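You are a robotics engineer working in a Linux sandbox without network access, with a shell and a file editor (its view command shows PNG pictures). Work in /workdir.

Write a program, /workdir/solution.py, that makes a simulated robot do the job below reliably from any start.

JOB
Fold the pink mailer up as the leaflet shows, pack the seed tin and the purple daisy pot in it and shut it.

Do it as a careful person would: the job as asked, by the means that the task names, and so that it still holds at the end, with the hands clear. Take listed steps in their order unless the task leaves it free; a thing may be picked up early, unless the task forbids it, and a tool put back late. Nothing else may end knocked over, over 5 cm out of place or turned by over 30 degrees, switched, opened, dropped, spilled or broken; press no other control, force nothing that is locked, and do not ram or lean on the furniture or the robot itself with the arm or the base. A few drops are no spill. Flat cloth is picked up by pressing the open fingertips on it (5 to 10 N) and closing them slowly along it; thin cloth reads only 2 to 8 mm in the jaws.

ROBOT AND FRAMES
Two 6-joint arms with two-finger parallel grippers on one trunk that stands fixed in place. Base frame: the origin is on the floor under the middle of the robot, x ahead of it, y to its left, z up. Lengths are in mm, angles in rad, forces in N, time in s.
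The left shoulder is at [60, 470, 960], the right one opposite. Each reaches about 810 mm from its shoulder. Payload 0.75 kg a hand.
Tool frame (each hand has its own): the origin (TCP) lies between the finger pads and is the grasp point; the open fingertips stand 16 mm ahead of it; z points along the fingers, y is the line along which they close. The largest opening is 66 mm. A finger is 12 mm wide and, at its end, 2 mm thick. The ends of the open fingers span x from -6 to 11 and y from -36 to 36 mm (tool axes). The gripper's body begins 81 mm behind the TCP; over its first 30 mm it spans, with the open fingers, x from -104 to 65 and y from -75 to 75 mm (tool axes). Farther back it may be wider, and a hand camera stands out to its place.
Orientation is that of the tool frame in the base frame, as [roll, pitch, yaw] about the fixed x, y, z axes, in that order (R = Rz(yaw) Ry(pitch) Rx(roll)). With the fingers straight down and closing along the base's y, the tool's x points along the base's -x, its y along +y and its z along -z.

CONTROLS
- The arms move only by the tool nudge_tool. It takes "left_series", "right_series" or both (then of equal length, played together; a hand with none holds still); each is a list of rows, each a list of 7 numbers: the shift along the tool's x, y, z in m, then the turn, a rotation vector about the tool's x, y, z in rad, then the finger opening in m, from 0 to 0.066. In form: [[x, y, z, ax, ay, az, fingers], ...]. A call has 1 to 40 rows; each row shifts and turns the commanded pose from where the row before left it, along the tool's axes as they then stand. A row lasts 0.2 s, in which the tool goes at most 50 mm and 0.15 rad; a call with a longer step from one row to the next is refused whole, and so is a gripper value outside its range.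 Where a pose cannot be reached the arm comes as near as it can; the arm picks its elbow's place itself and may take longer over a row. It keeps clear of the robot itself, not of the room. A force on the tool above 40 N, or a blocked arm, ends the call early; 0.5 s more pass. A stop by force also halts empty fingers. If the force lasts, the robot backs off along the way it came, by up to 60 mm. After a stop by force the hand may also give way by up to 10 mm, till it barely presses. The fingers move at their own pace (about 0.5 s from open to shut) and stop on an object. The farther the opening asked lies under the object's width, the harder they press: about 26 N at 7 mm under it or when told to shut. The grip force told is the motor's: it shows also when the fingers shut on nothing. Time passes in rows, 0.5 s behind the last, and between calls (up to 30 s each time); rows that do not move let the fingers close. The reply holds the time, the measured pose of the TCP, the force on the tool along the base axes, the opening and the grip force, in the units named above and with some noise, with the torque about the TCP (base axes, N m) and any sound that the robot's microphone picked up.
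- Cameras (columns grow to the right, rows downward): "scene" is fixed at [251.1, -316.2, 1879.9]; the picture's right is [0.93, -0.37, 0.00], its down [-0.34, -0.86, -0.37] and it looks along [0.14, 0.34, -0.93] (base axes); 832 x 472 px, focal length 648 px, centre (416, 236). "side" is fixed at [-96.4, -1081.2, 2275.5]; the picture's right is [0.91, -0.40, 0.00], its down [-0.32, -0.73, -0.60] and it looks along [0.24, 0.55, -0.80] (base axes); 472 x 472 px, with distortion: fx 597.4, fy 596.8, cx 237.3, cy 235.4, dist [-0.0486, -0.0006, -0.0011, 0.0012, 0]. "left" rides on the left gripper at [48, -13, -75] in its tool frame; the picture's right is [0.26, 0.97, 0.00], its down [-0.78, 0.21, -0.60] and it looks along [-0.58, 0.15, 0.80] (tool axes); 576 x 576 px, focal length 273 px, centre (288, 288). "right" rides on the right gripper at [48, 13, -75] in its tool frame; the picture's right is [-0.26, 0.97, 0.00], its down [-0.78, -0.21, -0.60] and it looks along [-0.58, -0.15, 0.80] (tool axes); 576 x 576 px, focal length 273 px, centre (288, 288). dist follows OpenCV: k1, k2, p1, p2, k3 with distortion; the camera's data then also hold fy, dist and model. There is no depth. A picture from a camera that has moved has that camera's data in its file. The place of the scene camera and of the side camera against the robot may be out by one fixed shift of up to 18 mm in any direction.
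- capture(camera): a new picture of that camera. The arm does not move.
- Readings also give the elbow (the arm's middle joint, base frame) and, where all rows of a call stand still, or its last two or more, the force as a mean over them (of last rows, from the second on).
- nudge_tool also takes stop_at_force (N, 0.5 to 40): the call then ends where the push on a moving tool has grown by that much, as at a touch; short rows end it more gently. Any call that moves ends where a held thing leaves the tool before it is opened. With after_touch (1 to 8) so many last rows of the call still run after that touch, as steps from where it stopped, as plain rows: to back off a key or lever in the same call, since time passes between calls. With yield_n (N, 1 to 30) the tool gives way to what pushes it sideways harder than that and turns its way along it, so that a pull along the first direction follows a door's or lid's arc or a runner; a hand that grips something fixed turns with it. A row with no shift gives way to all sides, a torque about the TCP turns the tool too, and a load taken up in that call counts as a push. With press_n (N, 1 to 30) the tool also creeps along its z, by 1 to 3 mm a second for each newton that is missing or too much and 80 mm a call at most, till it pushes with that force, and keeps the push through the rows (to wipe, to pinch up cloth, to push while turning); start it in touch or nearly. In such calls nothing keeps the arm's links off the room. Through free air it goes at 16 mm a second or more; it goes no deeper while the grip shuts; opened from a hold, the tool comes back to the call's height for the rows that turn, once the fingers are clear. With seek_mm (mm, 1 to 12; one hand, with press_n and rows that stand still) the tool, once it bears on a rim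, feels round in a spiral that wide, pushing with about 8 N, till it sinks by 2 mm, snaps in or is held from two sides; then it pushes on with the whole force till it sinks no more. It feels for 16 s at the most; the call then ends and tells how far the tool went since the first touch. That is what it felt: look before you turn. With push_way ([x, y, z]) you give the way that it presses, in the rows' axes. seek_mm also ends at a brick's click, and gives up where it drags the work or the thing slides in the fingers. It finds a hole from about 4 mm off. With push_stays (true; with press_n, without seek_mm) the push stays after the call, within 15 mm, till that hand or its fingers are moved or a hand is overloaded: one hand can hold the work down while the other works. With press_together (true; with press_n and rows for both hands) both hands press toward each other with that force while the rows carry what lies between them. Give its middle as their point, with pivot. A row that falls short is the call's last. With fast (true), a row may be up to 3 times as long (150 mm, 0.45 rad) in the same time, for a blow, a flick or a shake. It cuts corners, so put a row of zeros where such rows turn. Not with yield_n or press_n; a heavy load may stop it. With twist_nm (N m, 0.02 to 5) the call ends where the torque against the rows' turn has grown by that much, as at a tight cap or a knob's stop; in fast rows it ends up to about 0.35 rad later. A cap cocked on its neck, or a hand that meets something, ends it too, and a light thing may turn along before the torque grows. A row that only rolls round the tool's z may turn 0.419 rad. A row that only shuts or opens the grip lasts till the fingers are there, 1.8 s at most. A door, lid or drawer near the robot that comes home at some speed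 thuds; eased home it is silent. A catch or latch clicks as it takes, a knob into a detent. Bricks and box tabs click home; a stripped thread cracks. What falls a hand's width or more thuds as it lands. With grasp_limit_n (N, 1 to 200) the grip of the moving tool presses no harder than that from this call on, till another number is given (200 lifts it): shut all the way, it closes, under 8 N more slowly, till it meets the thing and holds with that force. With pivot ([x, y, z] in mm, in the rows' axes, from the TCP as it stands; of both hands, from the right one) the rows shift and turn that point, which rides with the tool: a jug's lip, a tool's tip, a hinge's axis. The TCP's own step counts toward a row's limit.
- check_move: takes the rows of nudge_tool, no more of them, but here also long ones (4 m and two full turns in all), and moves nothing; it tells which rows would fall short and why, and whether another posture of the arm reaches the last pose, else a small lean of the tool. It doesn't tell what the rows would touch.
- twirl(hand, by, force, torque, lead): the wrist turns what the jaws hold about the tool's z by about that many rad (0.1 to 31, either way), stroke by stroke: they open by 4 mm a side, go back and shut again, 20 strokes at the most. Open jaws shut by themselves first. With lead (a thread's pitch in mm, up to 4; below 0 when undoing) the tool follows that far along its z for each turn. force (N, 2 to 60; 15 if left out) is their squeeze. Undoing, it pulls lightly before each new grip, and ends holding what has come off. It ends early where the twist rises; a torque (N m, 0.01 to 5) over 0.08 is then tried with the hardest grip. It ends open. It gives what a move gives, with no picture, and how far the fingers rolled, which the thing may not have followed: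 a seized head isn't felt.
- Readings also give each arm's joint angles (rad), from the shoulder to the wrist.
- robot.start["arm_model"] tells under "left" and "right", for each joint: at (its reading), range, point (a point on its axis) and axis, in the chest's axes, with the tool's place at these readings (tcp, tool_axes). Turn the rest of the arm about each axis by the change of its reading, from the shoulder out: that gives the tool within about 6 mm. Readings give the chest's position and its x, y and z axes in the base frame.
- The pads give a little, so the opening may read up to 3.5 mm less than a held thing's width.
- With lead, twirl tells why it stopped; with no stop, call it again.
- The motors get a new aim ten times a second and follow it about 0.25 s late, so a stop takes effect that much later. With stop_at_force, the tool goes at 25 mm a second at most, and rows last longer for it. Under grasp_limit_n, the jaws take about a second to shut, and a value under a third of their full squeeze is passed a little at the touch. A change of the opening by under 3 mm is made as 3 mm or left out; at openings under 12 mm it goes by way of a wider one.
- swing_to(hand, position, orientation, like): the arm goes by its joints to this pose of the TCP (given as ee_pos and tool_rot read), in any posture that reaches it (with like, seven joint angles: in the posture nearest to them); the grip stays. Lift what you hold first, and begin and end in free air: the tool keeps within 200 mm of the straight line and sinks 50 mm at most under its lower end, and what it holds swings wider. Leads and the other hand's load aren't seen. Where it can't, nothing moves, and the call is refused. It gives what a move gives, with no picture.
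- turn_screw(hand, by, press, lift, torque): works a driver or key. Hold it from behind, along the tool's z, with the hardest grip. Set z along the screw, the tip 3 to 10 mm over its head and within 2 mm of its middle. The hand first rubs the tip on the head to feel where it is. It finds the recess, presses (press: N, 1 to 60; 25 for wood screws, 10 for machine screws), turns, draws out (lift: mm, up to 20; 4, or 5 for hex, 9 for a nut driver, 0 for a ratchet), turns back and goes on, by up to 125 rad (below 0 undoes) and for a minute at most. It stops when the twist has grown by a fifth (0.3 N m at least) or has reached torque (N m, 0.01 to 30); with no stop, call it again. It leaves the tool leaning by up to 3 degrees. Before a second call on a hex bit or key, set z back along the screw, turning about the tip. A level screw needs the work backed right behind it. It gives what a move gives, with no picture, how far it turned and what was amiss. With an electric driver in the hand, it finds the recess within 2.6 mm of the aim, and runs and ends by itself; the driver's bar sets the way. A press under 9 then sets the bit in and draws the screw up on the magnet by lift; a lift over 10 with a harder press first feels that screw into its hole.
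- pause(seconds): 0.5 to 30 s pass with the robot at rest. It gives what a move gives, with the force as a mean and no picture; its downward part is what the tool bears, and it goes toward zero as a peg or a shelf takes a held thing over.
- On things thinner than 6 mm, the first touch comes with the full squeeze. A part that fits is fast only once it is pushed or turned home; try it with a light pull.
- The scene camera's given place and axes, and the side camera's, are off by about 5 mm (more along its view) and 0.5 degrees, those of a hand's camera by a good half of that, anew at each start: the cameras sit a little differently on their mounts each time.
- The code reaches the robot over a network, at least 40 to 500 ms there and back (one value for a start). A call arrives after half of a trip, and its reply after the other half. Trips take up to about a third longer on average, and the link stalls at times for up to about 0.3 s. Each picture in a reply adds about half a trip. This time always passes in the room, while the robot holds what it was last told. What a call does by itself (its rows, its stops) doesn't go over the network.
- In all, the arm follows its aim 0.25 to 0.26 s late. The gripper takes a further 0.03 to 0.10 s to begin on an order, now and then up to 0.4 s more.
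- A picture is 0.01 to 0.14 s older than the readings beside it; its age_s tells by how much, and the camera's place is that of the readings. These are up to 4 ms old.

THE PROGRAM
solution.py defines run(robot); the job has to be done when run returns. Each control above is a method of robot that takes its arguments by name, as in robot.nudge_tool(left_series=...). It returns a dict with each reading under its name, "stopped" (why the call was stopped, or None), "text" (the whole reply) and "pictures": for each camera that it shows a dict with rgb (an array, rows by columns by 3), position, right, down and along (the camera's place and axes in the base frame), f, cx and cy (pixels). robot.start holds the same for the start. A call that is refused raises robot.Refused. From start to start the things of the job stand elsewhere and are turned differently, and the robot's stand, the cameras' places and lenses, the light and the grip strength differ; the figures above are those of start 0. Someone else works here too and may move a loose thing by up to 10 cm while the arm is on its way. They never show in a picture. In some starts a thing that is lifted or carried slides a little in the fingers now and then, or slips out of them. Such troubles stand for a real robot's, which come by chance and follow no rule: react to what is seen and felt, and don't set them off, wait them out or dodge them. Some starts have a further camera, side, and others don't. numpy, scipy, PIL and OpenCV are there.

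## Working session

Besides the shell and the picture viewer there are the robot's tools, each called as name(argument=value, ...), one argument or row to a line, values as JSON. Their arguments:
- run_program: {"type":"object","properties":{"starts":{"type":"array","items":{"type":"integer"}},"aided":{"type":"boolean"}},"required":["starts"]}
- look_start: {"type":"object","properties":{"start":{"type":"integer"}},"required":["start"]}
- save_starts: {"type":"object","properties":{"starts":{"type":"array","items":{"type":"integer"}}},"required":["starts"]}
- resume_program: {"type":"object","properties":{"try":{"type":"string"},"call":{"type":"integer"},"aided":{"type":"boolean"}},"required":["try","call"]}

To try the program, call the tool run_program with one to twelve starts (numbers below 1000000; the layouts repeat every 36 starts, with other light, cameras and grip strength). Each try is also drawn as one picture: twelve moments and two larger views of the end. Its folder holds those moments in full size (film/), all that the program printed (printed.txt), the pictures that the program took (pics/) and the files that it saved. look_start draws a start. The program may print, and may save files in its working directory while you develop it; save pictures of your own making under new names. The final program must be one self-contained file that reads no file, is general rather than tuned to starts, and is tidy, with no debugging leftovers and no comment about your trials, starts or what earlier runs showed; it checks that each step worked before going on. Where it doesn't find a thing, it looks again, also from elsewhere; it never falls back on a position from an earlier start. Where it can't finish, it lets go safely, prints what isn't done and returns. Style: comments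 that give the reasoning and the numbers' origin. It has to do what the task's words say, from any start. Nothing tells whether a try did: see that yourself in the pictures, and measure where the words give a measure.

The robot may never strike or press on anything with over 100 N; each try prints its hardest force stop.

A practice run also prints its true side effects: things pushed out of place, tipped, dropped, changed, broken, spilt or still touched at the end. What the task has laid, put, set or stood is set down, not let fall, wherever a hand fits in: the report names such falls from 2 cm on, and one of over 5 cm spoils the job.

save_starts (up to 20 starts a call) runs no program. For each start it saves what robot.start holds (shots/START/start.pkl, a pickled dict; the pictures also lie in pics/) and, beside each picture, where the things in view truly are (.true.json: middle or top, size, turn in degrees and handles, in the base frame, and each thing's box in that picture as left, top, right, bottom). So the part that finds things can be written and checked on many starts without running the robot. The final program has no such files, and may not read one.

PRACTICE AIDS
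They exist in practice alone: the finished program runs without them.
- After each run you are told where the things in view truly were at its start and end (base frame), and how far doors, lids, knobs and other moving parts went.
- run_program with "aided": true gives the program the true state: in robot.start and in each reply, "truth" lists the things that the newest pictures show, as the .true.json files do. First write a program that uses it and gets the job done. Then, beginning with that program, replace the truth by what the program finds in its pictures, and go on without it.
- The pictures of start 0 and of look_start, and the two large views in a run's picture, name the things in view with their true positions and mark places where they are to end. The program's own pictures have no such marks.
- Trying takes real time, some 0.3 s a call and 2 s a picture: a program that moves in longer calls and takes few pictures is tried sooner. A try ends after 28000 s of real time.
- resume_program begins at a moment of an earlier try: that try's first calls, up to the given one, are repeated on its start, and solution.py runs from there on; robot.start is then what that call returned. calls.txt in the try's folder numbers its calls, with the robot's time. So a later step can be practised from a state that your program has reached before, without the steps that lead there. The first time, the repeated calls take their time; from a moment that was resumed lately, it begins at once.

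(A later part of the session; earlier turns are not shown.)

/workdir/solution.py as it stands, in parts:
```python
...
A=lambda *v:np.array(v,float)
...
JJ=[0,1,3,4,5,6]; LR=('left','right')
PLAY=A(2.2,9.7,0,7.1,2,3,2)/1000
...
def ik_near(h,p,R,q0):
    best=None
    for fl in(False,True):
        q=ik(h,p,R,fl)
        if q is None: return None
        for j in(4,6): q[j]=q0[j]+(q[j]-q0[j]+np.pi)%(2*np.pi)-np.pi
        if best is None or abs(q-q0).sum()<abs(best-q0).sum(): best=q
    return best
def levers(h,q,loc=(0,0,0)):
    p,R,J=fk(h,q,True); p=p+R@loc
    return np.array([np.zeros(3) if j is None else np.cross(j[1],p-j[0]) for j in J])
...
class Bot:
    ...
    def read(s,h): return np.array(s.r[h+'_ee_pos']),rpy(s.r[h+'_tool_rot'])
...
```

run_program(
  starts=[21],
  aided=true,
)

```text
start 21: the program ran to its end; ended at 53 s after 28 calls; force stops 2, the hardest at 54 N; side effects: none; picture: runs/011_start21/film.png
truly, at the start (base frame, mm): pink mailer middle [344.0, 71.0, 741.0], turned -89.0 degrees; seed tin middle [460.0, -129.0, 749.0], turned 55.0 degrees; pink mailer inside top [348.0, 71.0, 743.0], turned -89.0 degrees; purple daisy pot middle [611.0, -109.0, 758.0], turned -142.0 degrees; pink mailer left back ear middle [427.0, 176.0, 741.0], turned to 0.0 degrees (shut 90.0, open 0.0); pink mailer left outer wall middle [342.0, 187.0, 741.0], turned to -0.0 degrees (shut 90.0, open 0.0); pink mailer left wall top middle [341.0, 223.0, 741.0], turned to 0.0 degrees (shut 90.0, open 0.0); pink mailer back wall middle [430.0, 73.0, 741.0], turned to -0.0 degrees (shut 90.0, open 0.0); pink mailer left inner wall middle [341.0, 258.0, 741.0], turned to 0.0 degrees (shut 90.0, open 0.0); pink mailer left front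 ear middle [257.0, 174.0, 741.0], turned to -0.0 degrees (shut 90.0, open 0.0); pink mailer left lid wing middle [514.0, 170.0, 741.0], turned to 0.0 degrees (shut 90.0, open 0.0); pink mailer front wall middle [258.0, 70.0, 741.0], turned to -0.0 degrees (shut 90.0, open 0.0); pink mailer lid middle [515.0, 74.0, 741.0], turned to -0.0 degrees (shut 90.0, open 0.0); pink mailer right back ear middle [430.0, -31.0, 741.0], turned to 0.0 degrees (shut 90.0, open 0.0); pink mailer right outer wall middle [345.0, -45.0, 741.0], turned to -0.0 degrees (shut 90.0, open 0.0); pink mailer right lid wing middle [517.0, -22.0, 741.0], turned to 0.0 degrees (shut 90.0, open 0.0)
truly, at the end (base frame, mm): pink mailer middle [344.0, 71.0, 741.0], turned -89.0 degrees; seed tin middle [460.0, -129.0, 749.0], turned 55.0 degrees; pink mailer inside top [348.0, 71.0, 743.0], turned -89.0 degrees; purple daisy pot middle [611.0, -109.0, 758.0], turned -142.0 degrees; pink mailer right inner wall middle [347.0, -116.0, 741.0], turned to 0.0 degrees (shut 90.0, open 0.0); pink mailer right wall top middle [346.0, -80.0, 741.0], turned to 0.0 degrees (shut 90.0, open 0.0); pink mailer left back ear middle [427.0, 176.0, 741.0], turned to 0.0 degrees (shut 90.0, open 0.0); pink mailer left lid wing middle [514.0, 170.0, 741.0], turned to 0.0 degrees (shut 90.0, open 0.0); pink mailer left inner wall middle [341.0, 258.0, 741.0], turned to 0.0 degrees (shut 90.0, open 0.0); pink mailer right outer wall middle [345.0, -45.0, 741.0], turned to -0.0 degrees (shut 90.0, open 0.0); pink mailer left wall top middle [341.0, 223.0, 741.0], turned to 0.0 degrees (shut 90.0, open 0.0); pink mailer left outer wall middle [342.0, 187.0, 741.0], turned to -0.0 degrees (shut 90.0, open 0.0); pink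 mailer right back ear middle [430.0, -31.0, 741.0], turned to 0.0 degrees (shut 90.0, open 0.0); pink mailer right front ear middle [260.0, -34.0, 741.0], turned to -0.0 degrees (shut 90.0, open 0.0); pink mailer back wall middle [430.0, 73.0, 741.0], turned to -0.0 degrees (shut 90.0, open 0.0); pink mailer lid middle [515.0, 74.0, 741.0], turned to -0.0 degrees (shut 90.0, open 0.0)
truly, parts that move: pink mailer left back ear turns from 90 (shut) to 0 (open) degrees: 0 at the start, 0 to 0 on the way, 0 at the end; pink mailer left outer wall turns from 90 (shut) to 0 (open) degrees: -0 at the start, -0 to -0 on the way, -0 at the end; pink mailer left wall top turns from 90 (shut) to 0 (open) degrees: 0 at the start, 0 to 0 on the way, 0 at the end; pink mailer back wall turns from 90 (shut) to 0 (open) degrees: -0 at the start, -0 to -0 on the way, -0 at the end; pink mailer left inner wall turns from 90 (shut) to 0 (open) degrees: 0 at the start, 0 to 0 on the way, 0 at the end; pink mailer left front ear turns from 90 (shut) to 0 (open) degrees: -0 at the start, -0 to -0 on the way, -0 at the end; pink mailer left lid wing turns from 90 (shut) to 0 (open) degrees: 0 at the start, 0 to 0 on the way, 0 at the end; pink mailer front wall turns from 90 (shut) to 0 (open) degrees: -0 at the start, -0 to -0 on the way, -0 at the end
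1.    3.9   0.2] F[-2.1 -0.5 14.5] box[ 0.3 -0.3  1. ] -89.0 0 
(0, 0, -10) | l p[ -5.2 270.9   0.9] e[-4.8  0.8  0.9] F[-1.3  2.   3.5] | r p[ -35.8 -253.9    2.5] e[-5.8  6.1  2.5] F[-1.8 -2.3 -0.7] box[ 0.3 -0.3  1. ] -89.0 0 
90 | l p[109.9 198.2  92.5] e[-0.1 -1.8  2.6] F[-4.7  0.9  2.2] | r p[  -1.2 -235.7   97.8] e[-1.3  4.2  7.7] F[-4.1 -0.8  1.5] box[ 0.3 -0.3  1. ] -89.0 0 
25 | l p[111.8 198.2  25.5] e[ 1.9 -1.7  0.5] F[-4.3  1.1  3. ] | r p[  -1.2 -236.7   31.6] e[-1.2  3.2  6.5] F[-4.5 -2.   2.3] box[ 0.3 -0.3  1. ] -89.0 0 
6 | l p[110.1 199.4   6.8] e[ 0.1 -0.6  0.8] F[-3.8  0.4  3.2] | r p[   1.  -237.6    8.2] e[1.  2.5 2.2] F[-3.2 -2.6  4.6] box[ 0.3 -0.3  1. ] -89.0 0 
0 | l p[110.5 199.8   4.3] e[ 0.4 -0.2  4.3] F[-5.8  3.6  8.7] | r p[   0.2 -238.3    2.8] e[0.2 1.7 2.7] F[-8.8 -6.4 14.5] box[ 0.3 -0.3  1. ] -89.0 0 
(0, 0, -5) | l p[111.  200.1   3.8] e[0.9 0.  3.9] F[-7.4  3.6 17.9] | r p[   0.5 -238.2    2.6] e[0.5 1.7 2.5] F[-8.2 -3.9 21.2] box[ 0.3 -0.3  1. ] -89.0 0 
(0, 0, -10) | l p[111.4 200.    3.4] e[ 1.3 -0.1  3.4] F[-3.   0.2 23.9] | r p[   0.7 -238.2    2.4] e[0.6 1.8 2.4] F[-9.4 -5.7 33.8] box[ 0.3 -0.3  1. ] -89.0 0 
STOPPED stopped in row 3 (right hand): the force on the tool passed its limit at 54 N (the readings are from after the stop); the commanded pose is now the measured one
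(0, 0, -20) | l p[110.4 199.7   4.2] e[ 0.5 -0.4  4.3] F[-2.8  2.   4.8] | r p[   0.1 -238.1    3. ] e[0.1 1.9 3. ] F[-1.9 -0.9  1. ] box[ 0.3 -0.3  1. ] -89.0 0 
(6, 0, -20) | l p[124.5 206.8   6. ] e[13.8  6.8  6. ] F[-0.1  1.3 -1.2] | r p[  14.8 -244.1    3.7] e[14.1 -4.2  3.6] F[-1.6 -0.5 -1.9] box[ 0.3 -0.3  1. ] -89.0 0 
(-6, 0, -20) | l p[107.1 201.8   4.4] e[-2.7  1.7  4.6] F[9.  0.8 3.6] w0.2 | r p[  -8.1 -236.4    2.8] e[-7.8  3.6  2.8] F[5.9 2.7 2.5] box[ 0.3 -0.3  1. ] -89.0 0 
(0, 6, -20) | l p[108.3 202.5   3.7] e[-1.7  2.3  3.8] F[-5.3 -1.3 11.9] | r p[  -6.  -227.6    6.9] e[-5.8 12.1  6.7] F[-2.4 -1.4  1.8] box[ 0.3 -0.3  1. ] -89.0 0 
(0, -6, -20) | l p[101.9 184.5   6.6] e[ -7.8 -15.5   6.6] F[-3.1  0.5 -1.2] | r p[   3.  -239.4    2.7] e[2.9 0.7 2.7] F[-0.3  4.3  5.5] box[ 0.3 -0.3  1. ] -89.0 0 
(0, 0, -25) | l p[105.6 193.6   4.1] e[-4.3 -6.6  4.2] F[-2.2 -3.9  7.3] | r p[   3.3 -239.2    2.7] e[3.1 0.8 2.7] F[ 1.8 -1.1  9.5] w0.2 box[ 0.3 -0.3  1. ] -89.0 0 
(0, 0, -10) | l p[115.2 195.7  11. ] e[ 5.  -4.1 10.8] F[-0.1  0.4 -4.6] | r p[   3.4 -233.5    9.7] e[3.4 6.1 9.4] F[-1.  -1.1 -4.9] box[ 0.3 -0.3  1. ] -89.0 0
```

```bash
cd /workdir; head -11 runs/011_start21/printed.txt | cut -c1-170; cat > tmp/st.py <<'E'
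exec(open('solution.py').read())
np.set_printoptions(precision=1)
L=pickle.load(open('runs/011_start21/log.pkl','rb'))
for h in LR:
  M=[l for l in L if l[0]==h]
  for i in (0,1,2,3,10,11,12):
    _,(pc,Rc),q,d,F,T=M[i]; qc=ik_near(h,pc,Rc,q); print(h[0],i,((qc-q-PLAY*d)[JJ]*1000),-(levers(h,q,A(2.5,0,15))@F/1000)[JJ],F)
E
python3 tmp/st.py
```

```text
90 | l p[  0.1 268.8  89.8] e[ 0.1 -1.1 -0.2] F[ 4.9 -2.9 -1.5] | r p[ -30.9 -266.2   84.3] e[-0.8 -5.8 -5.7] F[-2.8 -3.4  1.5] box[ 0.3 -0.3  1. ] -89.0 0 
25 | l p[ -1.5 271.2  26.8] e[-1.6  1.2  1.8] F[ 0.2 -0.8  2.8] | r p[ -29.3 -260.7   24.6] e[ 0.7 -0.6 -0.4] F[1.2 1.7 2.5] box[ 0.3 -0.3  1. ] -89.0 0 
6 | l p[  2.  269.3   6.5] e[ 2.  -0.6  0.5] F[-3.2  1.4  2.5] | r p[ -29.6 -260.8    6.4] e[ 0.4 -0.7  0.4] F[1.6 1.6 3.8] box[ 0.3 -0.3  1. ] -89.0 0 
0 | l p[  2.3 269.7   1. ] e[ 2.3 -0.2  1. ] F[-5.   4.1 11.6] | r p[ -28.7 -260.3    0.5] e[ 1.2 -0.2  0.5] F[-3.  -4.2  7.5] box[ 0.3 -0.3  1. ] -89.0 0 
(0, 0, -5) | l p[  2.4 269.7   0.9] e[ 2.4 -0.3  0.9] F[-4.7  4.1 14.1] | r p[ -28.6 -259.7    0.4] e[1.4 0.2 0.4] F[-6.3 -5.9 17.3] box[ 0.3 -0.3  1. ] -89.0 0 
(0, 0, -10) | l p[  2.4 269.7   0.9] e[ 2.4 -0.3  0.9] F[-4.5  3.6 24.5] | r p[ -28.6 -259.7    0.2] e[1.3 0.3 0.2] F[-3.4 -3.8 19.1] box[ 0.3 -0.3  1. ] -89.0 0 
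(0, 0, -20) | l p[  2.5 269.6   0.8] e[ 2.5 -0.4  0.8] F[-2.7  3.2 34.9] | r p[ -28.5 -259.6   -0. ] e[ 1.5  0.4 -0. ] F[ 0.   0.4 29. ] box[ 0.3 -0.3  1. ] -89.0 0 
STOPPED stopped in row 4 (left hand): the force on the tool passed its limit at 40 N (the readings are from after the stop); the commanded pose is now the measured one
(6, 0, -20) | l p[  2.8 270.3   1. ] e[2.8 0.2 1. ] F[-0.6  0.1  1.2] w0.2 | r p[ -28.5 -259.9    0.4] e[1.5 0.2 0.4] F[-4.2 -4.5 11.1] box[ 0.3 -0.3  1. ] -89.0 0 
(-6, 0, -20) | l p[ -4.5 270.4   1.1] e[-4.1  0.3  1.1] F[11.9 -0.4 11.3] w0.7 | r p[ -32.6 -260.3    0.4] e[-2.5 -0.1  0.5] F[9.5 1.4 8.8] box[ 0.3 -0.3  1. ] -89.0 0 
(0, 6, -20) | l p[ -5.3 271.    0.8] e[-4.9  0.9  0.8] F[ 4.3 -7.7 11.2] | r p[ -41.  -247.1    1.7] e[-11.1  12.8   1.7] F[-0.4 -0.6  2.3] box[ 0.3 -0.3  1. ] -89.0 0 
l 0 [  5.    0.1   7.5 -13.8  -7.4  12.2] [ 0.5  2.2 -1.2  0.1 -0.9  0. ] [-5.1, 4.0, 11.6]
l 1 [ 3.   7.6 10.5 -3.2  0.3 -3.4] [ 0.4  3.3 -0.3  0.1 -0.6  0. ] [-4.47, 3.5, 14.53]
l 2 [ 3.  15.1 15.1 -3.3  3.1 -3.7] [ 0.3  6.3  1.3  0.  -0.2  0. ] [-4.38, 3.02, 24.0]
l 3 [  1.3  29.5  24.9   5.8   8.9 -14.9] [0.5 9.6 3.3 0.1 0.3 0. ] [-3.3, 3.43, 33.94]
l 10 [ -0.6  12.6  -2.8   7.5  -0.3 -10.4] [ 0.2  2.2 -1.1  0.3 -1.2 -0. ] [-5.9, 3.5, 8.7]
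l 11 [ -0.6  21.7   3.9 -11.9 -13.6  -4.4] [-0.4  5.7  0.5 -0.3 -2.4 -0. ] [-6.12, 2.05, 17.06]
l 12 [ -2.1  31.8   9.  -34.1 -24.1  -3. ] [-0.2  9.5  3.5 -1.3 -2.9 -0. ] [-2.13, 0.56, 24.09]
r 0 [  0.4   0.7   1.1  36.5  -0.5 -33.6] [ 0.3  1.8 -0.8  0.  -0.5  0. ] [-2.9, -4.2, 7.5]
r 1 [ 2.7  9.1  6.7 -4.4 11.5  8.7] [ 0.2  4.9 -0.2  0.  -0.3  0. ] [-5.24, -6.41, 17.56]
r 2 [  0.4  17.7  14.9  21.7  14.  -20.1] [0.1 6.2 1.8 0.  0.5 0. ] [-3.1, -3.54, 18.82]
r 3 [ -0.3  35.7  26.6  34.8  30.  -31.2] [-0.1 10.8  6.   0.   2.1 -0. ] [-0.09, 0.24, 28.21]
r 10 [-2.2  5.6  0.7  0.  -3.6 -2.6] [-0.7  3.5 -1.9  0.6 -2.1 -0. ] [-8.7, -6.5, 14.5]
r 11 [ -1.4  13.6   7.  -16.3 -21.1   7.4] [-1.1  7.   0.1 -0.1 -3.3 -0. ] [-8.09, -4.36, 22.37]
r 12 [ -2.3  23.7  13.2 -28.5 -34.9  12.1] [-1.1 11.1  1.5 -0.5 -4.7 -0. ] [-9.22, -5.5, 33.67]
```

```bash
cd /workdir; ls; ls dev runs tmp; wc -l dev/*.py
```

```text
__pycache__
dev
pics
runs
shots
solution.py
start0
tmp
dev:
bot1.py
bot2.py
card0.py
e1.py
e2.py
e3.py
e4.py
e5.py
e6.py
fake.py
kin0.py
lib0.py
lib1.py
mk.sh
mont.py

runs:
003_start0
004_start12
005_start21
006_start21
007_start21
008_start21
009_start21
009_start30
010_start21
011_start21

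tmp:
a.png
avg.npy
ba.py
blank0.png
cams21.pkl
col.py
fr.py
fr2.py
g.py
hand.pkl
hull.py
kc.py
leaf0.png
log.pkl
m.py
poses.pkl
rect.py
res21.pkl
sheet0.png
sheet1.png
sheet2.png
sheet3.png
st.py
t.py
   82 dev/bot1.py
   91 dev/bot2.py
   84 dev/card0.py
   22 dev/e1.py
   17 dev/e2.py
   14 dev/e3.py
   15 dev/e4.py
   17 dev/e5.py
   12 dev/e6.py
   19 dev/fake.py
   19 dev/kin0.py
   70 dev/lib0.py
   21 dev/lib1.py
   10 dev/mont.py
  493 total
```

```bash
cd /workdir; cat dev/lib1.py dev/kin0.py
```

```text
import time, numpy as np, pickle, os
from scipy.spatial.transform import Rotation as Rot
np.set_printoptions(precision=1, suppress=True, linewidth=200)
A=lambda *v:np.array(v,float)
def unit(v):
    v=np.asarray(v,float); return v/np.linalg.norm(v)
def rpy(r): return Rot.from_euler('xyz',r).as_matrix()
def rv(v): return Rot.from_rotvec(v).as_matrix()
def logR(R): return Rot.from_matrix(R).as_rotvec()
def frame(z,y=None,x=None):
    z=unit(z)
    if y is not None:
        y=np.asarray(y,float); y=unit(y-z*(y@z)); x=np.cross(y,z)
    else:
        x=np.asarray(x,float); x=unit(x-z*(x@z)); y=np.cross(z,x)
    return np.column_stack([x,y,z])
def tool(az,el,roll=0):
    """fingers point toward azimuth az, el degrees below level; roll 0: camera underneath"""
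    az,el=np.radians([az,el]); z=np.array([np.cos(az)*np.cos(el),np.sin(az)*np.cos(el),-np.sin(el)])
    x=-np.array([np.cos(az)*np.sin(el),np.sin(az)*np.sin(el),np.cos(el)])
    return frame(z,x=x)@rv([0,0,np.radians(roll)])
SIDE={'left':1,'right':-1}
def fk(h,q,full=False):
    s=SIDE[h]; Rz=lambda a:rv([0,0,a]); Ry=lambda a:rv([0,a,0]); Rx=lambda a:rv([a,0,0])
    sh=np.array([60,470*s,960.]); R1=Rz(-s*q[0]); R2=R1@Ry(q[1]); el=sh+R2@[60,0,300.]
    R4=R2@Ry(q[3]-np.pi/2); wr=el+R4@[300,0,0.]; R5=R4@Rx(-s*q[4]); R6=R5@Ry(q[5]); R7=R6@Rx(-s*q[6])
    R=R7@np.array([[0,0,1],[0,1,0],[-1,0,0.]]); p=wr+200*R[:,2]
    if full: return p,R,[(sh,-s*R1[:,2]),(sh,R2[:,1]),None,(el,R4[:,1]),(wr,-s*R5[:,0]),(wr,R6[:,1]),(wr,-s*R7[:,0])]
    return p,R
LIM=np.array([[-3.054,3.054],[-1.815,1.2217],[0,0],[0.035,3.1067],[-3.054,3.054],[-1.8326,2.199],[-3.054,3.054]])
def ik(h,p,R,flip=False):
    s=SIDE[h]; d=np.asarray(p)-200*R[:,2]-[60,470*s,960]; r=np.hypot(d[0],d[1]); D=np.linalg.norm(d); a=np.hypot(60,300)
    if D>a+300-.01: return None
    q0=-s*np.arctan2(d[1],d[0]); b=np.arctan2(60,300)
    q1=np.pi/2-np.arctan2(d[2],r)-np.arccos((a*a+D*D-300**2)/(2*a*D))-b
    q3=np.pi-np.arccos((a*a+300**2-D*D)/(2*a*300))+b
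    M=(rv([0,0,-s*q0])@rv([0,q1+q3-np.pi/2,0])).T@R@np.array([[0,0,-1],[0,1,0],[1,0,0.]])
    x,y,z=Rot.from_matrix(M).as_euler('XYX')
    if flip: x,y,z=x-np.sign(x)*np.pi,-y,z-np.sign(z)*np.pi
    return np.array([q0,q1,0,q3,-s*x,y,-s*z])
```

```bash
cd /workdir; cat dev/card0.py dev/bot2.py; cat dev/fake.py; cat dev/mk.sh
```

```text
import cv2
T_CARD=1.5
def _mirror(half): return half+[(u,-v) for u,v in half[::-1]]
def make_panels():
    P={}
    P['floor']=(None,None,None,[(-54,83.4),(54,83.4),(54,-83.4),(-54,-83.4)])
    P['front']=('floor',(-54,0),(0,1),[(-54,79.85),(-54,-79.85),(-118.2,-79.85),(-118.2,-10),(-111,-7),(-108.2,0),(-111,7),(-118.2,10),(-118.2,79.85)])
    P['back']=('floor',(54,0),(0,-1),[(54,79.85),(119,79.85),(119,-79.85),(54,-79.85)])
    P['lid']=('back',(119,0),(0,-1),[(119,72),(223.7,72),(223.7,-72),(119,-72)])
    P['tuck']=('lid',(223.7,0),(0,-1),_mirror([(223.7,67.8),(261.4,67.8),(271.4,65.1),(279.2,58.5),(283.1,48.5)]))
    for s,n in((1,'L'),(-1,'R')):
        m=lambda pts:[(u,s*v) for u,v in pts]
        P['outer'+n]=('floor',(0,s*83.4),(s,0),m([(-55.6,83.4),(-55.6,148.2),(55.6,148.2),(55.6,83.4)]))
        P['top'+n]=('outer'+n,(0,s*148.2),(s,0),m([(-51.6,148.2),(-51.5,155.1),(51.5,155.1),(51.6,148.2)]))
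        P['inner'+n]=('top'+n,(0,s*155.1),(s,0),m([(-51.5,155.1),(-48.5,218.9),(48.5,218.9),(51.5,155.1)]))
        ear=[(56.5,79.85),(56.5,124.5),(61,130.2),(101.3,130.2),(115.3,105),(116.7,79.85)]
        P['earF'+n]=('front',(0,s*79.85),(s,0),m([(-u,v) for u,v in ear]))
        P['earB'+n]=('back',(0,s*79.85),(s,0),m(ear))
        P['wing'+n]=('lid',(0,s*72),(s,0),m([(121.5,72),(123.4,82.6),(126.8,91.2),(134.7,102.7),(146.8,114.6),(165.9,128.5),(197.8,128.4),(217.8,72)]))
    return P
PANELS=make_panels()
def panel_poses(ang):
    out={}
    for n,(par,pt,ax,_) in PANELS.items():
        if par is None: out[n]=(np.eye(3),np.zeros(3)); continue
        R0,t0=out[par]; c=np.array([*pt,0.]); Q=rv(np.radians(ang.get(n,0))*np.array([*ax,0.]))
        out[n]=(R0@Q,R0@(c-Q@c)+t0)
    return out
def edge_samples(step=4):
    S={}
    for n,(_,_,_,poly) in PANELS.items():
        a=np.array(poly,float); b=np.roll(a,-1,0); sg=np.sign((a[:,0]*b[:,1]-a[:,1]*b[:,0]).sum()); pts=[];nr=[]
        for p,q in zip(a,b):
            L=np.linalg.norm(q-p); k=max(1,int(L/step)); d=(q-p)/L
            for i in range(k): pts.append([*(p+(q-p)*(i+.5)/k),0]); nr.append([sg*d[1],-sg*d[0],0])
        S[n]=(np.array(pts),np.array(nr))
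    return S
SAMPLES=edge_samples()
def project(pic,R,c,X):
    """R: columns right, down, along; c: camera place; both in the frame of X"""
    Y=(X-c)@R; z=np.maximum(Y[...,2],1.0)
    return np.stack([pic['cx']-.5+pic['f']*Y[...,0]/z,pic['cy']-.5+pic['f']*Y[...,1]/z],-1),Y[...,2]
def cam_of(pic):
    R=np.column_stack([pic['right'],pic['down'],pic['along']]); u,_,vt=np.linalg.svd(R)
    return u@vt,np.array(pic['position'],float)
def features(pic):
    im=cv2.GaussianBlur(pic['rgb'].astype('f4'),(0,0),0.7); r,g,b=im[...,0],im[...,1],im[...,2]
    pink=((r-g)/(r+10)>0.13)&(r>85)&(b>0.88*g)
    blue=(b-r>4)&(g>45)
    return dict(d=r-b,pink=pink.astype('f4'),blue=blue.astype('f4'))
def look_up(a,xy): return cv2.remap(a,xy[...,0].astype('f4'),xy[...,1].astype('f4'),cv2.INTER_LINEAR,borderValue=0)
def model_mask(pic,R,c,poses):
    m=np.zeros(pic['rgb'].shape[:2],np.uint8)
    for n,(Q,t) in poses.items():
        X=np.array([[*p,0] for p in PANELS[n][3]],float)@Q.T+t; xy,z=project(pic,R,c,X)
        if z.min()>15: cv2.fillPoly(m,[np.round(xy*8).astype('i4')],1,shift=3)
    return m
def fit_flat(pic,R,c,ang={},ranges=(40,25,15,8,5,3,3),dbg=None):
    F=features(pic); poses=panel_poses(ang)
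    X0=np.vstack([SAMPLES[n][0]@Q.T+t for n,(Q,t) in poses.items()]); N=np.vstack([SAMPLES[n][1]@Q.T for n,(Q,t) in poses.items()])
    M=np.vstack([np.tile(Q[:,2],(len(SAMPLES[n][0]),1)) for n,(Q,t) in poses.items()]); E=np.cross(M,N)
    for rg in ranges:
        mask=model_mask(pic,R,c,poses).astype('f4')
        xy,z=project(pic,R,c,X0); tg=project(pic,R,c,X0+E)[0]-xy; nn=np.stack([tg[:,1],-tg[:,0]],1); nn/=np.linalg.norm(nn,axis=1)[:,None]+1e-9
        nn*=np.sign(((project(pic,R,c,X0+N)[0]-xy)*nn).sum(1))[:,None]
        X=X0+M*(T_CARD/2*np.sign(((project(pic,R,c,X0+M)[0]-xy)*nn).sum(1)))[:,None]
        xy,z=project(pic,R,c,X); h,w=mask.shape
        ok=(z>30)&(xy[:,0]>2)&(xy[:,0]<w-3)&(xy[:,1]>2)&(xy[:,1]<h-3)&(look_up(mask,xy[:,None]+nn[:,None]*np.array([2.5,4,6])[:,None]).max(1)<.1)
        s=np.arange(-rg-3,rg+3.1,.5); L=xy[:,None]+nn[:,None]*s[:,None]
        d=look_up(F['d'],L); pk=look_up(F['pink'],L); bl=look_up(F['blue'],L)
        g=(d[:,5:-7]-d[:,7:-5])*(pk[:,:-12]>.5)*(bl[:,12:]>.5); ss=s[6:-6]
        k=np.argmax(g/(1+(ss/rg)**2),1); i=np.arange(len(k)); ok&=g[i,k]>8
        kk=np.clip(k[:,None]+np.arange(-3,4),0,len(ss)-1); gw=np.maximum(g[i[:,None],kk],0)**2+1e-6; off=(gw*ss[kk]).sum(1)/gw.sum(1)
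        tgt=(xy+nn*off[:,None])[ok]; Xo=X[ok]; no=nn[ok]
        if ok.sum()<20: return R,c,0,99
        for it in range(4):
            r=((project(pic,R,c,Xo)[0]-tgt)*no).sum(1); J=[]
            for j in range(6):
                e=np.zeros(6); e[j]=1e-3 if j<3 else .1
                J.append((((project(pic,rv(e[:3])@R,c+e[3:],Xo)[0]-tgt)*no).sum(1)-r)/e[j])
            J=np.array(J).T; wt=1/(1+(r/max(.6,rg/4))**2)
            dx=-np.linalg.solve(J.T@(J*wt[:,None])+np.diag([300]*3+[.01]*3)*rg,J.T@(wt*r)); R=rv(dx[:3])@R; c=c+dx[3:]
    if dbg is not None: dbg.update(X=Xo,N=N[ok],r=r,xy=tgt,z=z[ok],all=xy)
    return R,c,int((abs(r)<1).sum()),float(np.median(abs(r)))
JJ=[0,1,3,4,5,6]; LR=('left','right')
PLAY=A(2.2,9.7,0,7.1,2,3,2)/1000
KP=A(68,200,1,200,15,40,15)
def ik_near(h,p,R,q0):
    best=None
    for fl in(False,True):
        q=ik(h,p,R,fl)
        if q is None: return None
        for j in(4,6): q[j]=q0[j]+(q[j]-q0[j]+np.pi)%(2*np.pi)-np.pi
        if best is None or abs(q-q0).sum()<abs(best-q0).sum(): best=q
    return best
def levers(h,q,loc=(0,0,0)):
    p,R,J=fk(h,q,True); p=p+R@loc
    return np.array([np.zeros(3) if j is None else np.cross(j[1],p-j[0]) for j in J])
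def at(P,R,loc,w=None,F=None): return (A(*P)-R@A(*loc),R,w,F)
class Bot:
    def __init__(s,robot,dq=None):
        s.robot=robot; s.r=robot.start; s.truth=robot.start.get('truth'); s.log=[]
        s.dq=dq or {h:np.zeros(7) for h in SIDE}
        s.cmd={h:s.read(h) for h in SIDE}; s.qd={h:s.q(h)+s.dq[h] for h in SIDE}; s.dir={h:np.zeros(7) for h in SIDE}
        s.w={h:min(66,max(0,s.r[h+'_width'])) for h in SIDE}; s.Rb=np.eye(3); s.tb=np.zeros(3); s.F={h:np.zeros(3) for h in SIDE}
        s.loc={h:A(2.5,0,15) for h in SIDE}
    def read(s,h): return np.array(s.r[h+'_ee_pos']),rpy(s.r[h+'_tool_rot'])
    def q(s,h):
        q=np.array(s.r[h+'_joint angles']); p,R=s.read(h)
        for i in range(2):
            p2,R2,J=fk(h,q,True); M=np.array([np.zeros(6) if j is None else np.r_[np.cross(j[1],p2-j[0])/200,j[1]] for j in J])
            q=q+np.linalg.solve(M@M.T+1e-3*np.eye(7),M@np.r_[(p-p2)/200,logR(R@R2.T)])
        return q
    def tobox(s,p,R): return s.Rb.T@(p-s.tb),s.Rb.T@R
    def pose(s,h): return s.tobox(*fk(h,s.q(h)+s.dq[h]))
    def aim(s,h): return s.tobox(*fk(h,s.qd[h]))
    def pt(s,h): p,R=s.pose(h); return p+R@s.loc[h]
    def go(s,step=30,turn=0.12,hold=0,free=(),**kw):
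        W={h:kw.pop(h) for h in SIDE if h in kw}
        for h in W:
            if isinstance(W[h],tuple): W[h]=[W[h]]
            W[h]=[tuple(x)+(None,)*(4-len(x)) for x in W[h]]
        m=max(len(v) for v in W.values()); ns=[1]*m
        for h,wps in W.items():
            wps+=[(None,)*4]*(m-len(wps)); p,R=s.aim(h); w=s.w[h]; F=s.F[h]
            for i,(q,Q,w2,F2) in enumerate(wps):
                q=p if q is None else np.asarray(q,float); Q=R if Q is None else Q; w=w if w2 is None else w2; F2=F if F2 is None else A(*F2); wps[i]=(q,Q,w,F2)
                ns[i]=max(ns[i],int(np.ceil(np.linalg.norm(q-p)/step)),int(np.ceil(np.linalg.norm(logR(R.T@Q))/turn)),int(np.ceil(np.linalg.norm(F2-F)/5))); p,R,F=q,Q,F2
        rows={}; qs={h:s.q(h) for h in W}
        for h,wps in W.items():
            rows[h]=[]; p0,R0=s.aim(h); pc,Rc=s.cmd[h]; F0=s.F[h]
            for (p1,R1,w,F1),n in zip(wps,ns):
                d=logR(R0.T@R1)
                for k in range(1,n+1):
                    q=ik_near(h,s.tb+s.Rb@(p0+(p1-p0)*k/n),s.Rb@R0@rv(d*k/n),s.qd[h])
                    if q is None or (q-s.dq[h]<LIM[:,0]-1e-6).any() or (q-s.dq[h]>LIM[:,1]+1e-6).any(): raise RuntimeError(f'unreachable {h} {p1} {q}')
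                    if rows[h] or h not in free: s.dir[h]=np.clip(s.dir[h]+(q-s.qd[h])/.0005,-1,1)
                    else: s.dir[h]=np.clip(s.dir[h]+(q-qs[h]-s.dq[h])/.001,-1,1)
                    s.qd[h]=q; F=F0+(F1-F0)*k/n
                    p2,R2=fk(h,q-s.dq[h]+PLAY*s.dir[h]+levers(h,q,s.loc[h])@(s.Rb@F)/1000/KP)
                    rows[h].append([float(x) for x in(*(Rc.T@(p2-pc)/1000),*logR(Rc.T@R2),w/1000)]); pc,Rc=p2,R2
                p0,R0,F0=p1,R1,F1; s.w[h]=w
            s.cmd[h]=(pc,Rc); s.F[h]=F0; rows[h]+=[[0,0,0,0,0,0,w/1000]]*hold
        for i in range(0,sum(ns)+hold,40):
            s.r=s.robot.nudge_tool(**{h+'_series':rows[h][i:i+40] for h in W},**kw); s.truth=s.r.get('truth')
            if s.r['stopped']: print('STOPPED',s.r['stopped']); break
        for l in s.r['text'].split('\n'):
            if any(k in l for k in('short','sound','heard','click')): print('   >>',l)
        for h in W: s.log.append((h,s.cmd[h],s.q(h),s.dir[h].copy(),s.r.get(h+'_mean force',s.r[h+'_contact_force']),s.r[h+'_torque']))
        for h in free:
            q=s.q(h); pc,Rc=s.cmd[h]; off=s.qd[h]-s.dq[h]+PLAY*s.dir[h]-q
            sure=(abs(q-qs[h])>.002)&(abs(s.dir[h])>.99)
            p,R=fk(h,q+np.where(sure,PLAY*s.dir[h],np.clip(off,-PLAY,PLAY)))
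            s.cmd[h]=(pc+.7*(p-pc),rv(.7*logR(R@Rc.T))@Rc)
        return s.r
    def settle(s,*hs,tol=0.8,n=4):
        for i in range(n):
            mv={h:(None,) for h in hs if np.linalg.norm(s.pose(h)[0]-s.aim(h)[0])>tol}
            if not mv: break
            s.go(free=list(mv),**mv)
    def show(s,tag='',hs=SIDE):
        o=tag
        for h in hs:
            o+=f" | {h[0]} p{s.pt(h)} e{s.pose(h)[0]-s.aim(h)[0]} F{s.Rb.T@s.r[h+'_contact_force']}"+(f" w{s.r[h+'_width']}" if 0<s.r[h+'_width']<65 else '')
        print(o,*s.angles())
    def cap(s,c):
        r=s.robot.capture(camera=c); s.truth=r.get('truth'); return r['pictures'][c]
    def T(s): return {t['name'].replace('pink mailer ',''):t for t in s.truth or []}
    def angles(s):
        T=s.T(); m=T.get('pink mailer')
        return (m and f"box{s.tobox(A(*m['centre']),s.Rb)[0]} {m['yaw']} {m['tilt']}"),' '.join(''.join(w[0] for w in k.split())+f"={t['now']:.0f}" for k,t in sorted(T.items()) if 'now' in t and abs(t['now'])>0.5)
def bot21(robot):
    d=lambda *v:np.radians(np.insert(A(*v),2,0))
    B=Bot(robot,{'left':d(-.46,.14,-.09,1.04,.22,-4.7),'right':d(.93,1.04,-1.06,-3.42,1.11,-.15)})
    c0,a=pickle.load(open('/workdir/tmp/poses.pkl','rb'))[21]; B.Rb=rv([0,0,a]); B.tb=A(*c0,740.0); return B
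"""dry run: checks reach only"""
import pickle,sys
src=open('/workdir/solution.py').read(); exec(src)
class Fake:
    class Refused(Exception): pass
    def __init__(s,n):
        s.start=pickle.load(open(f'/workdir/shots/{n}/start.pkl','rb')); s.start['truth']=[]; s.r=dict(s.start); s.n=0
    def nudge_tool(s,**k):
        s.n+=1
        for h in SIDE:
            for r in k.get(h+'_series',[]):
                assert np.linalg.norm(r[:3])<=.05 and np.linalg.norm(r[3:6])<=.15,r
                p=np.array(s.r[h+'_ee_pos']); R=rpy(s.r[h+'_tool_rot']); p=p+R@r[:3]*1000; R=R@rv(r[3:6]); q0=np.array(s.r[h+'_joint angles']); q=ik_near(h,p,R,q0)
                if abs(q-q0).max()>.4: print('JUMP',h,s.n,q0,q)
                s.r.update({h+'_ee_pos':p,h+'_tool_rot':Rot.from_matrix(R).as_euler('xyz'),h+'_joint angles':q,h+'_width':r[6]*1000})
        return dict(s.r)
    def capture(s,camera): return s.start
    def pause(s,**k): return dict(s.r)
import os; os.chdir('/workdir/tmp'); f=Fake(int(sys.argv[1])); run(f); print('dry ok',f.n)
cd /workdir; cat dev/lib1.py dev/kin0.py dev/card0.py dev/bot2.py "$@" > solution.py; python3 -m py_compile solution.py
```

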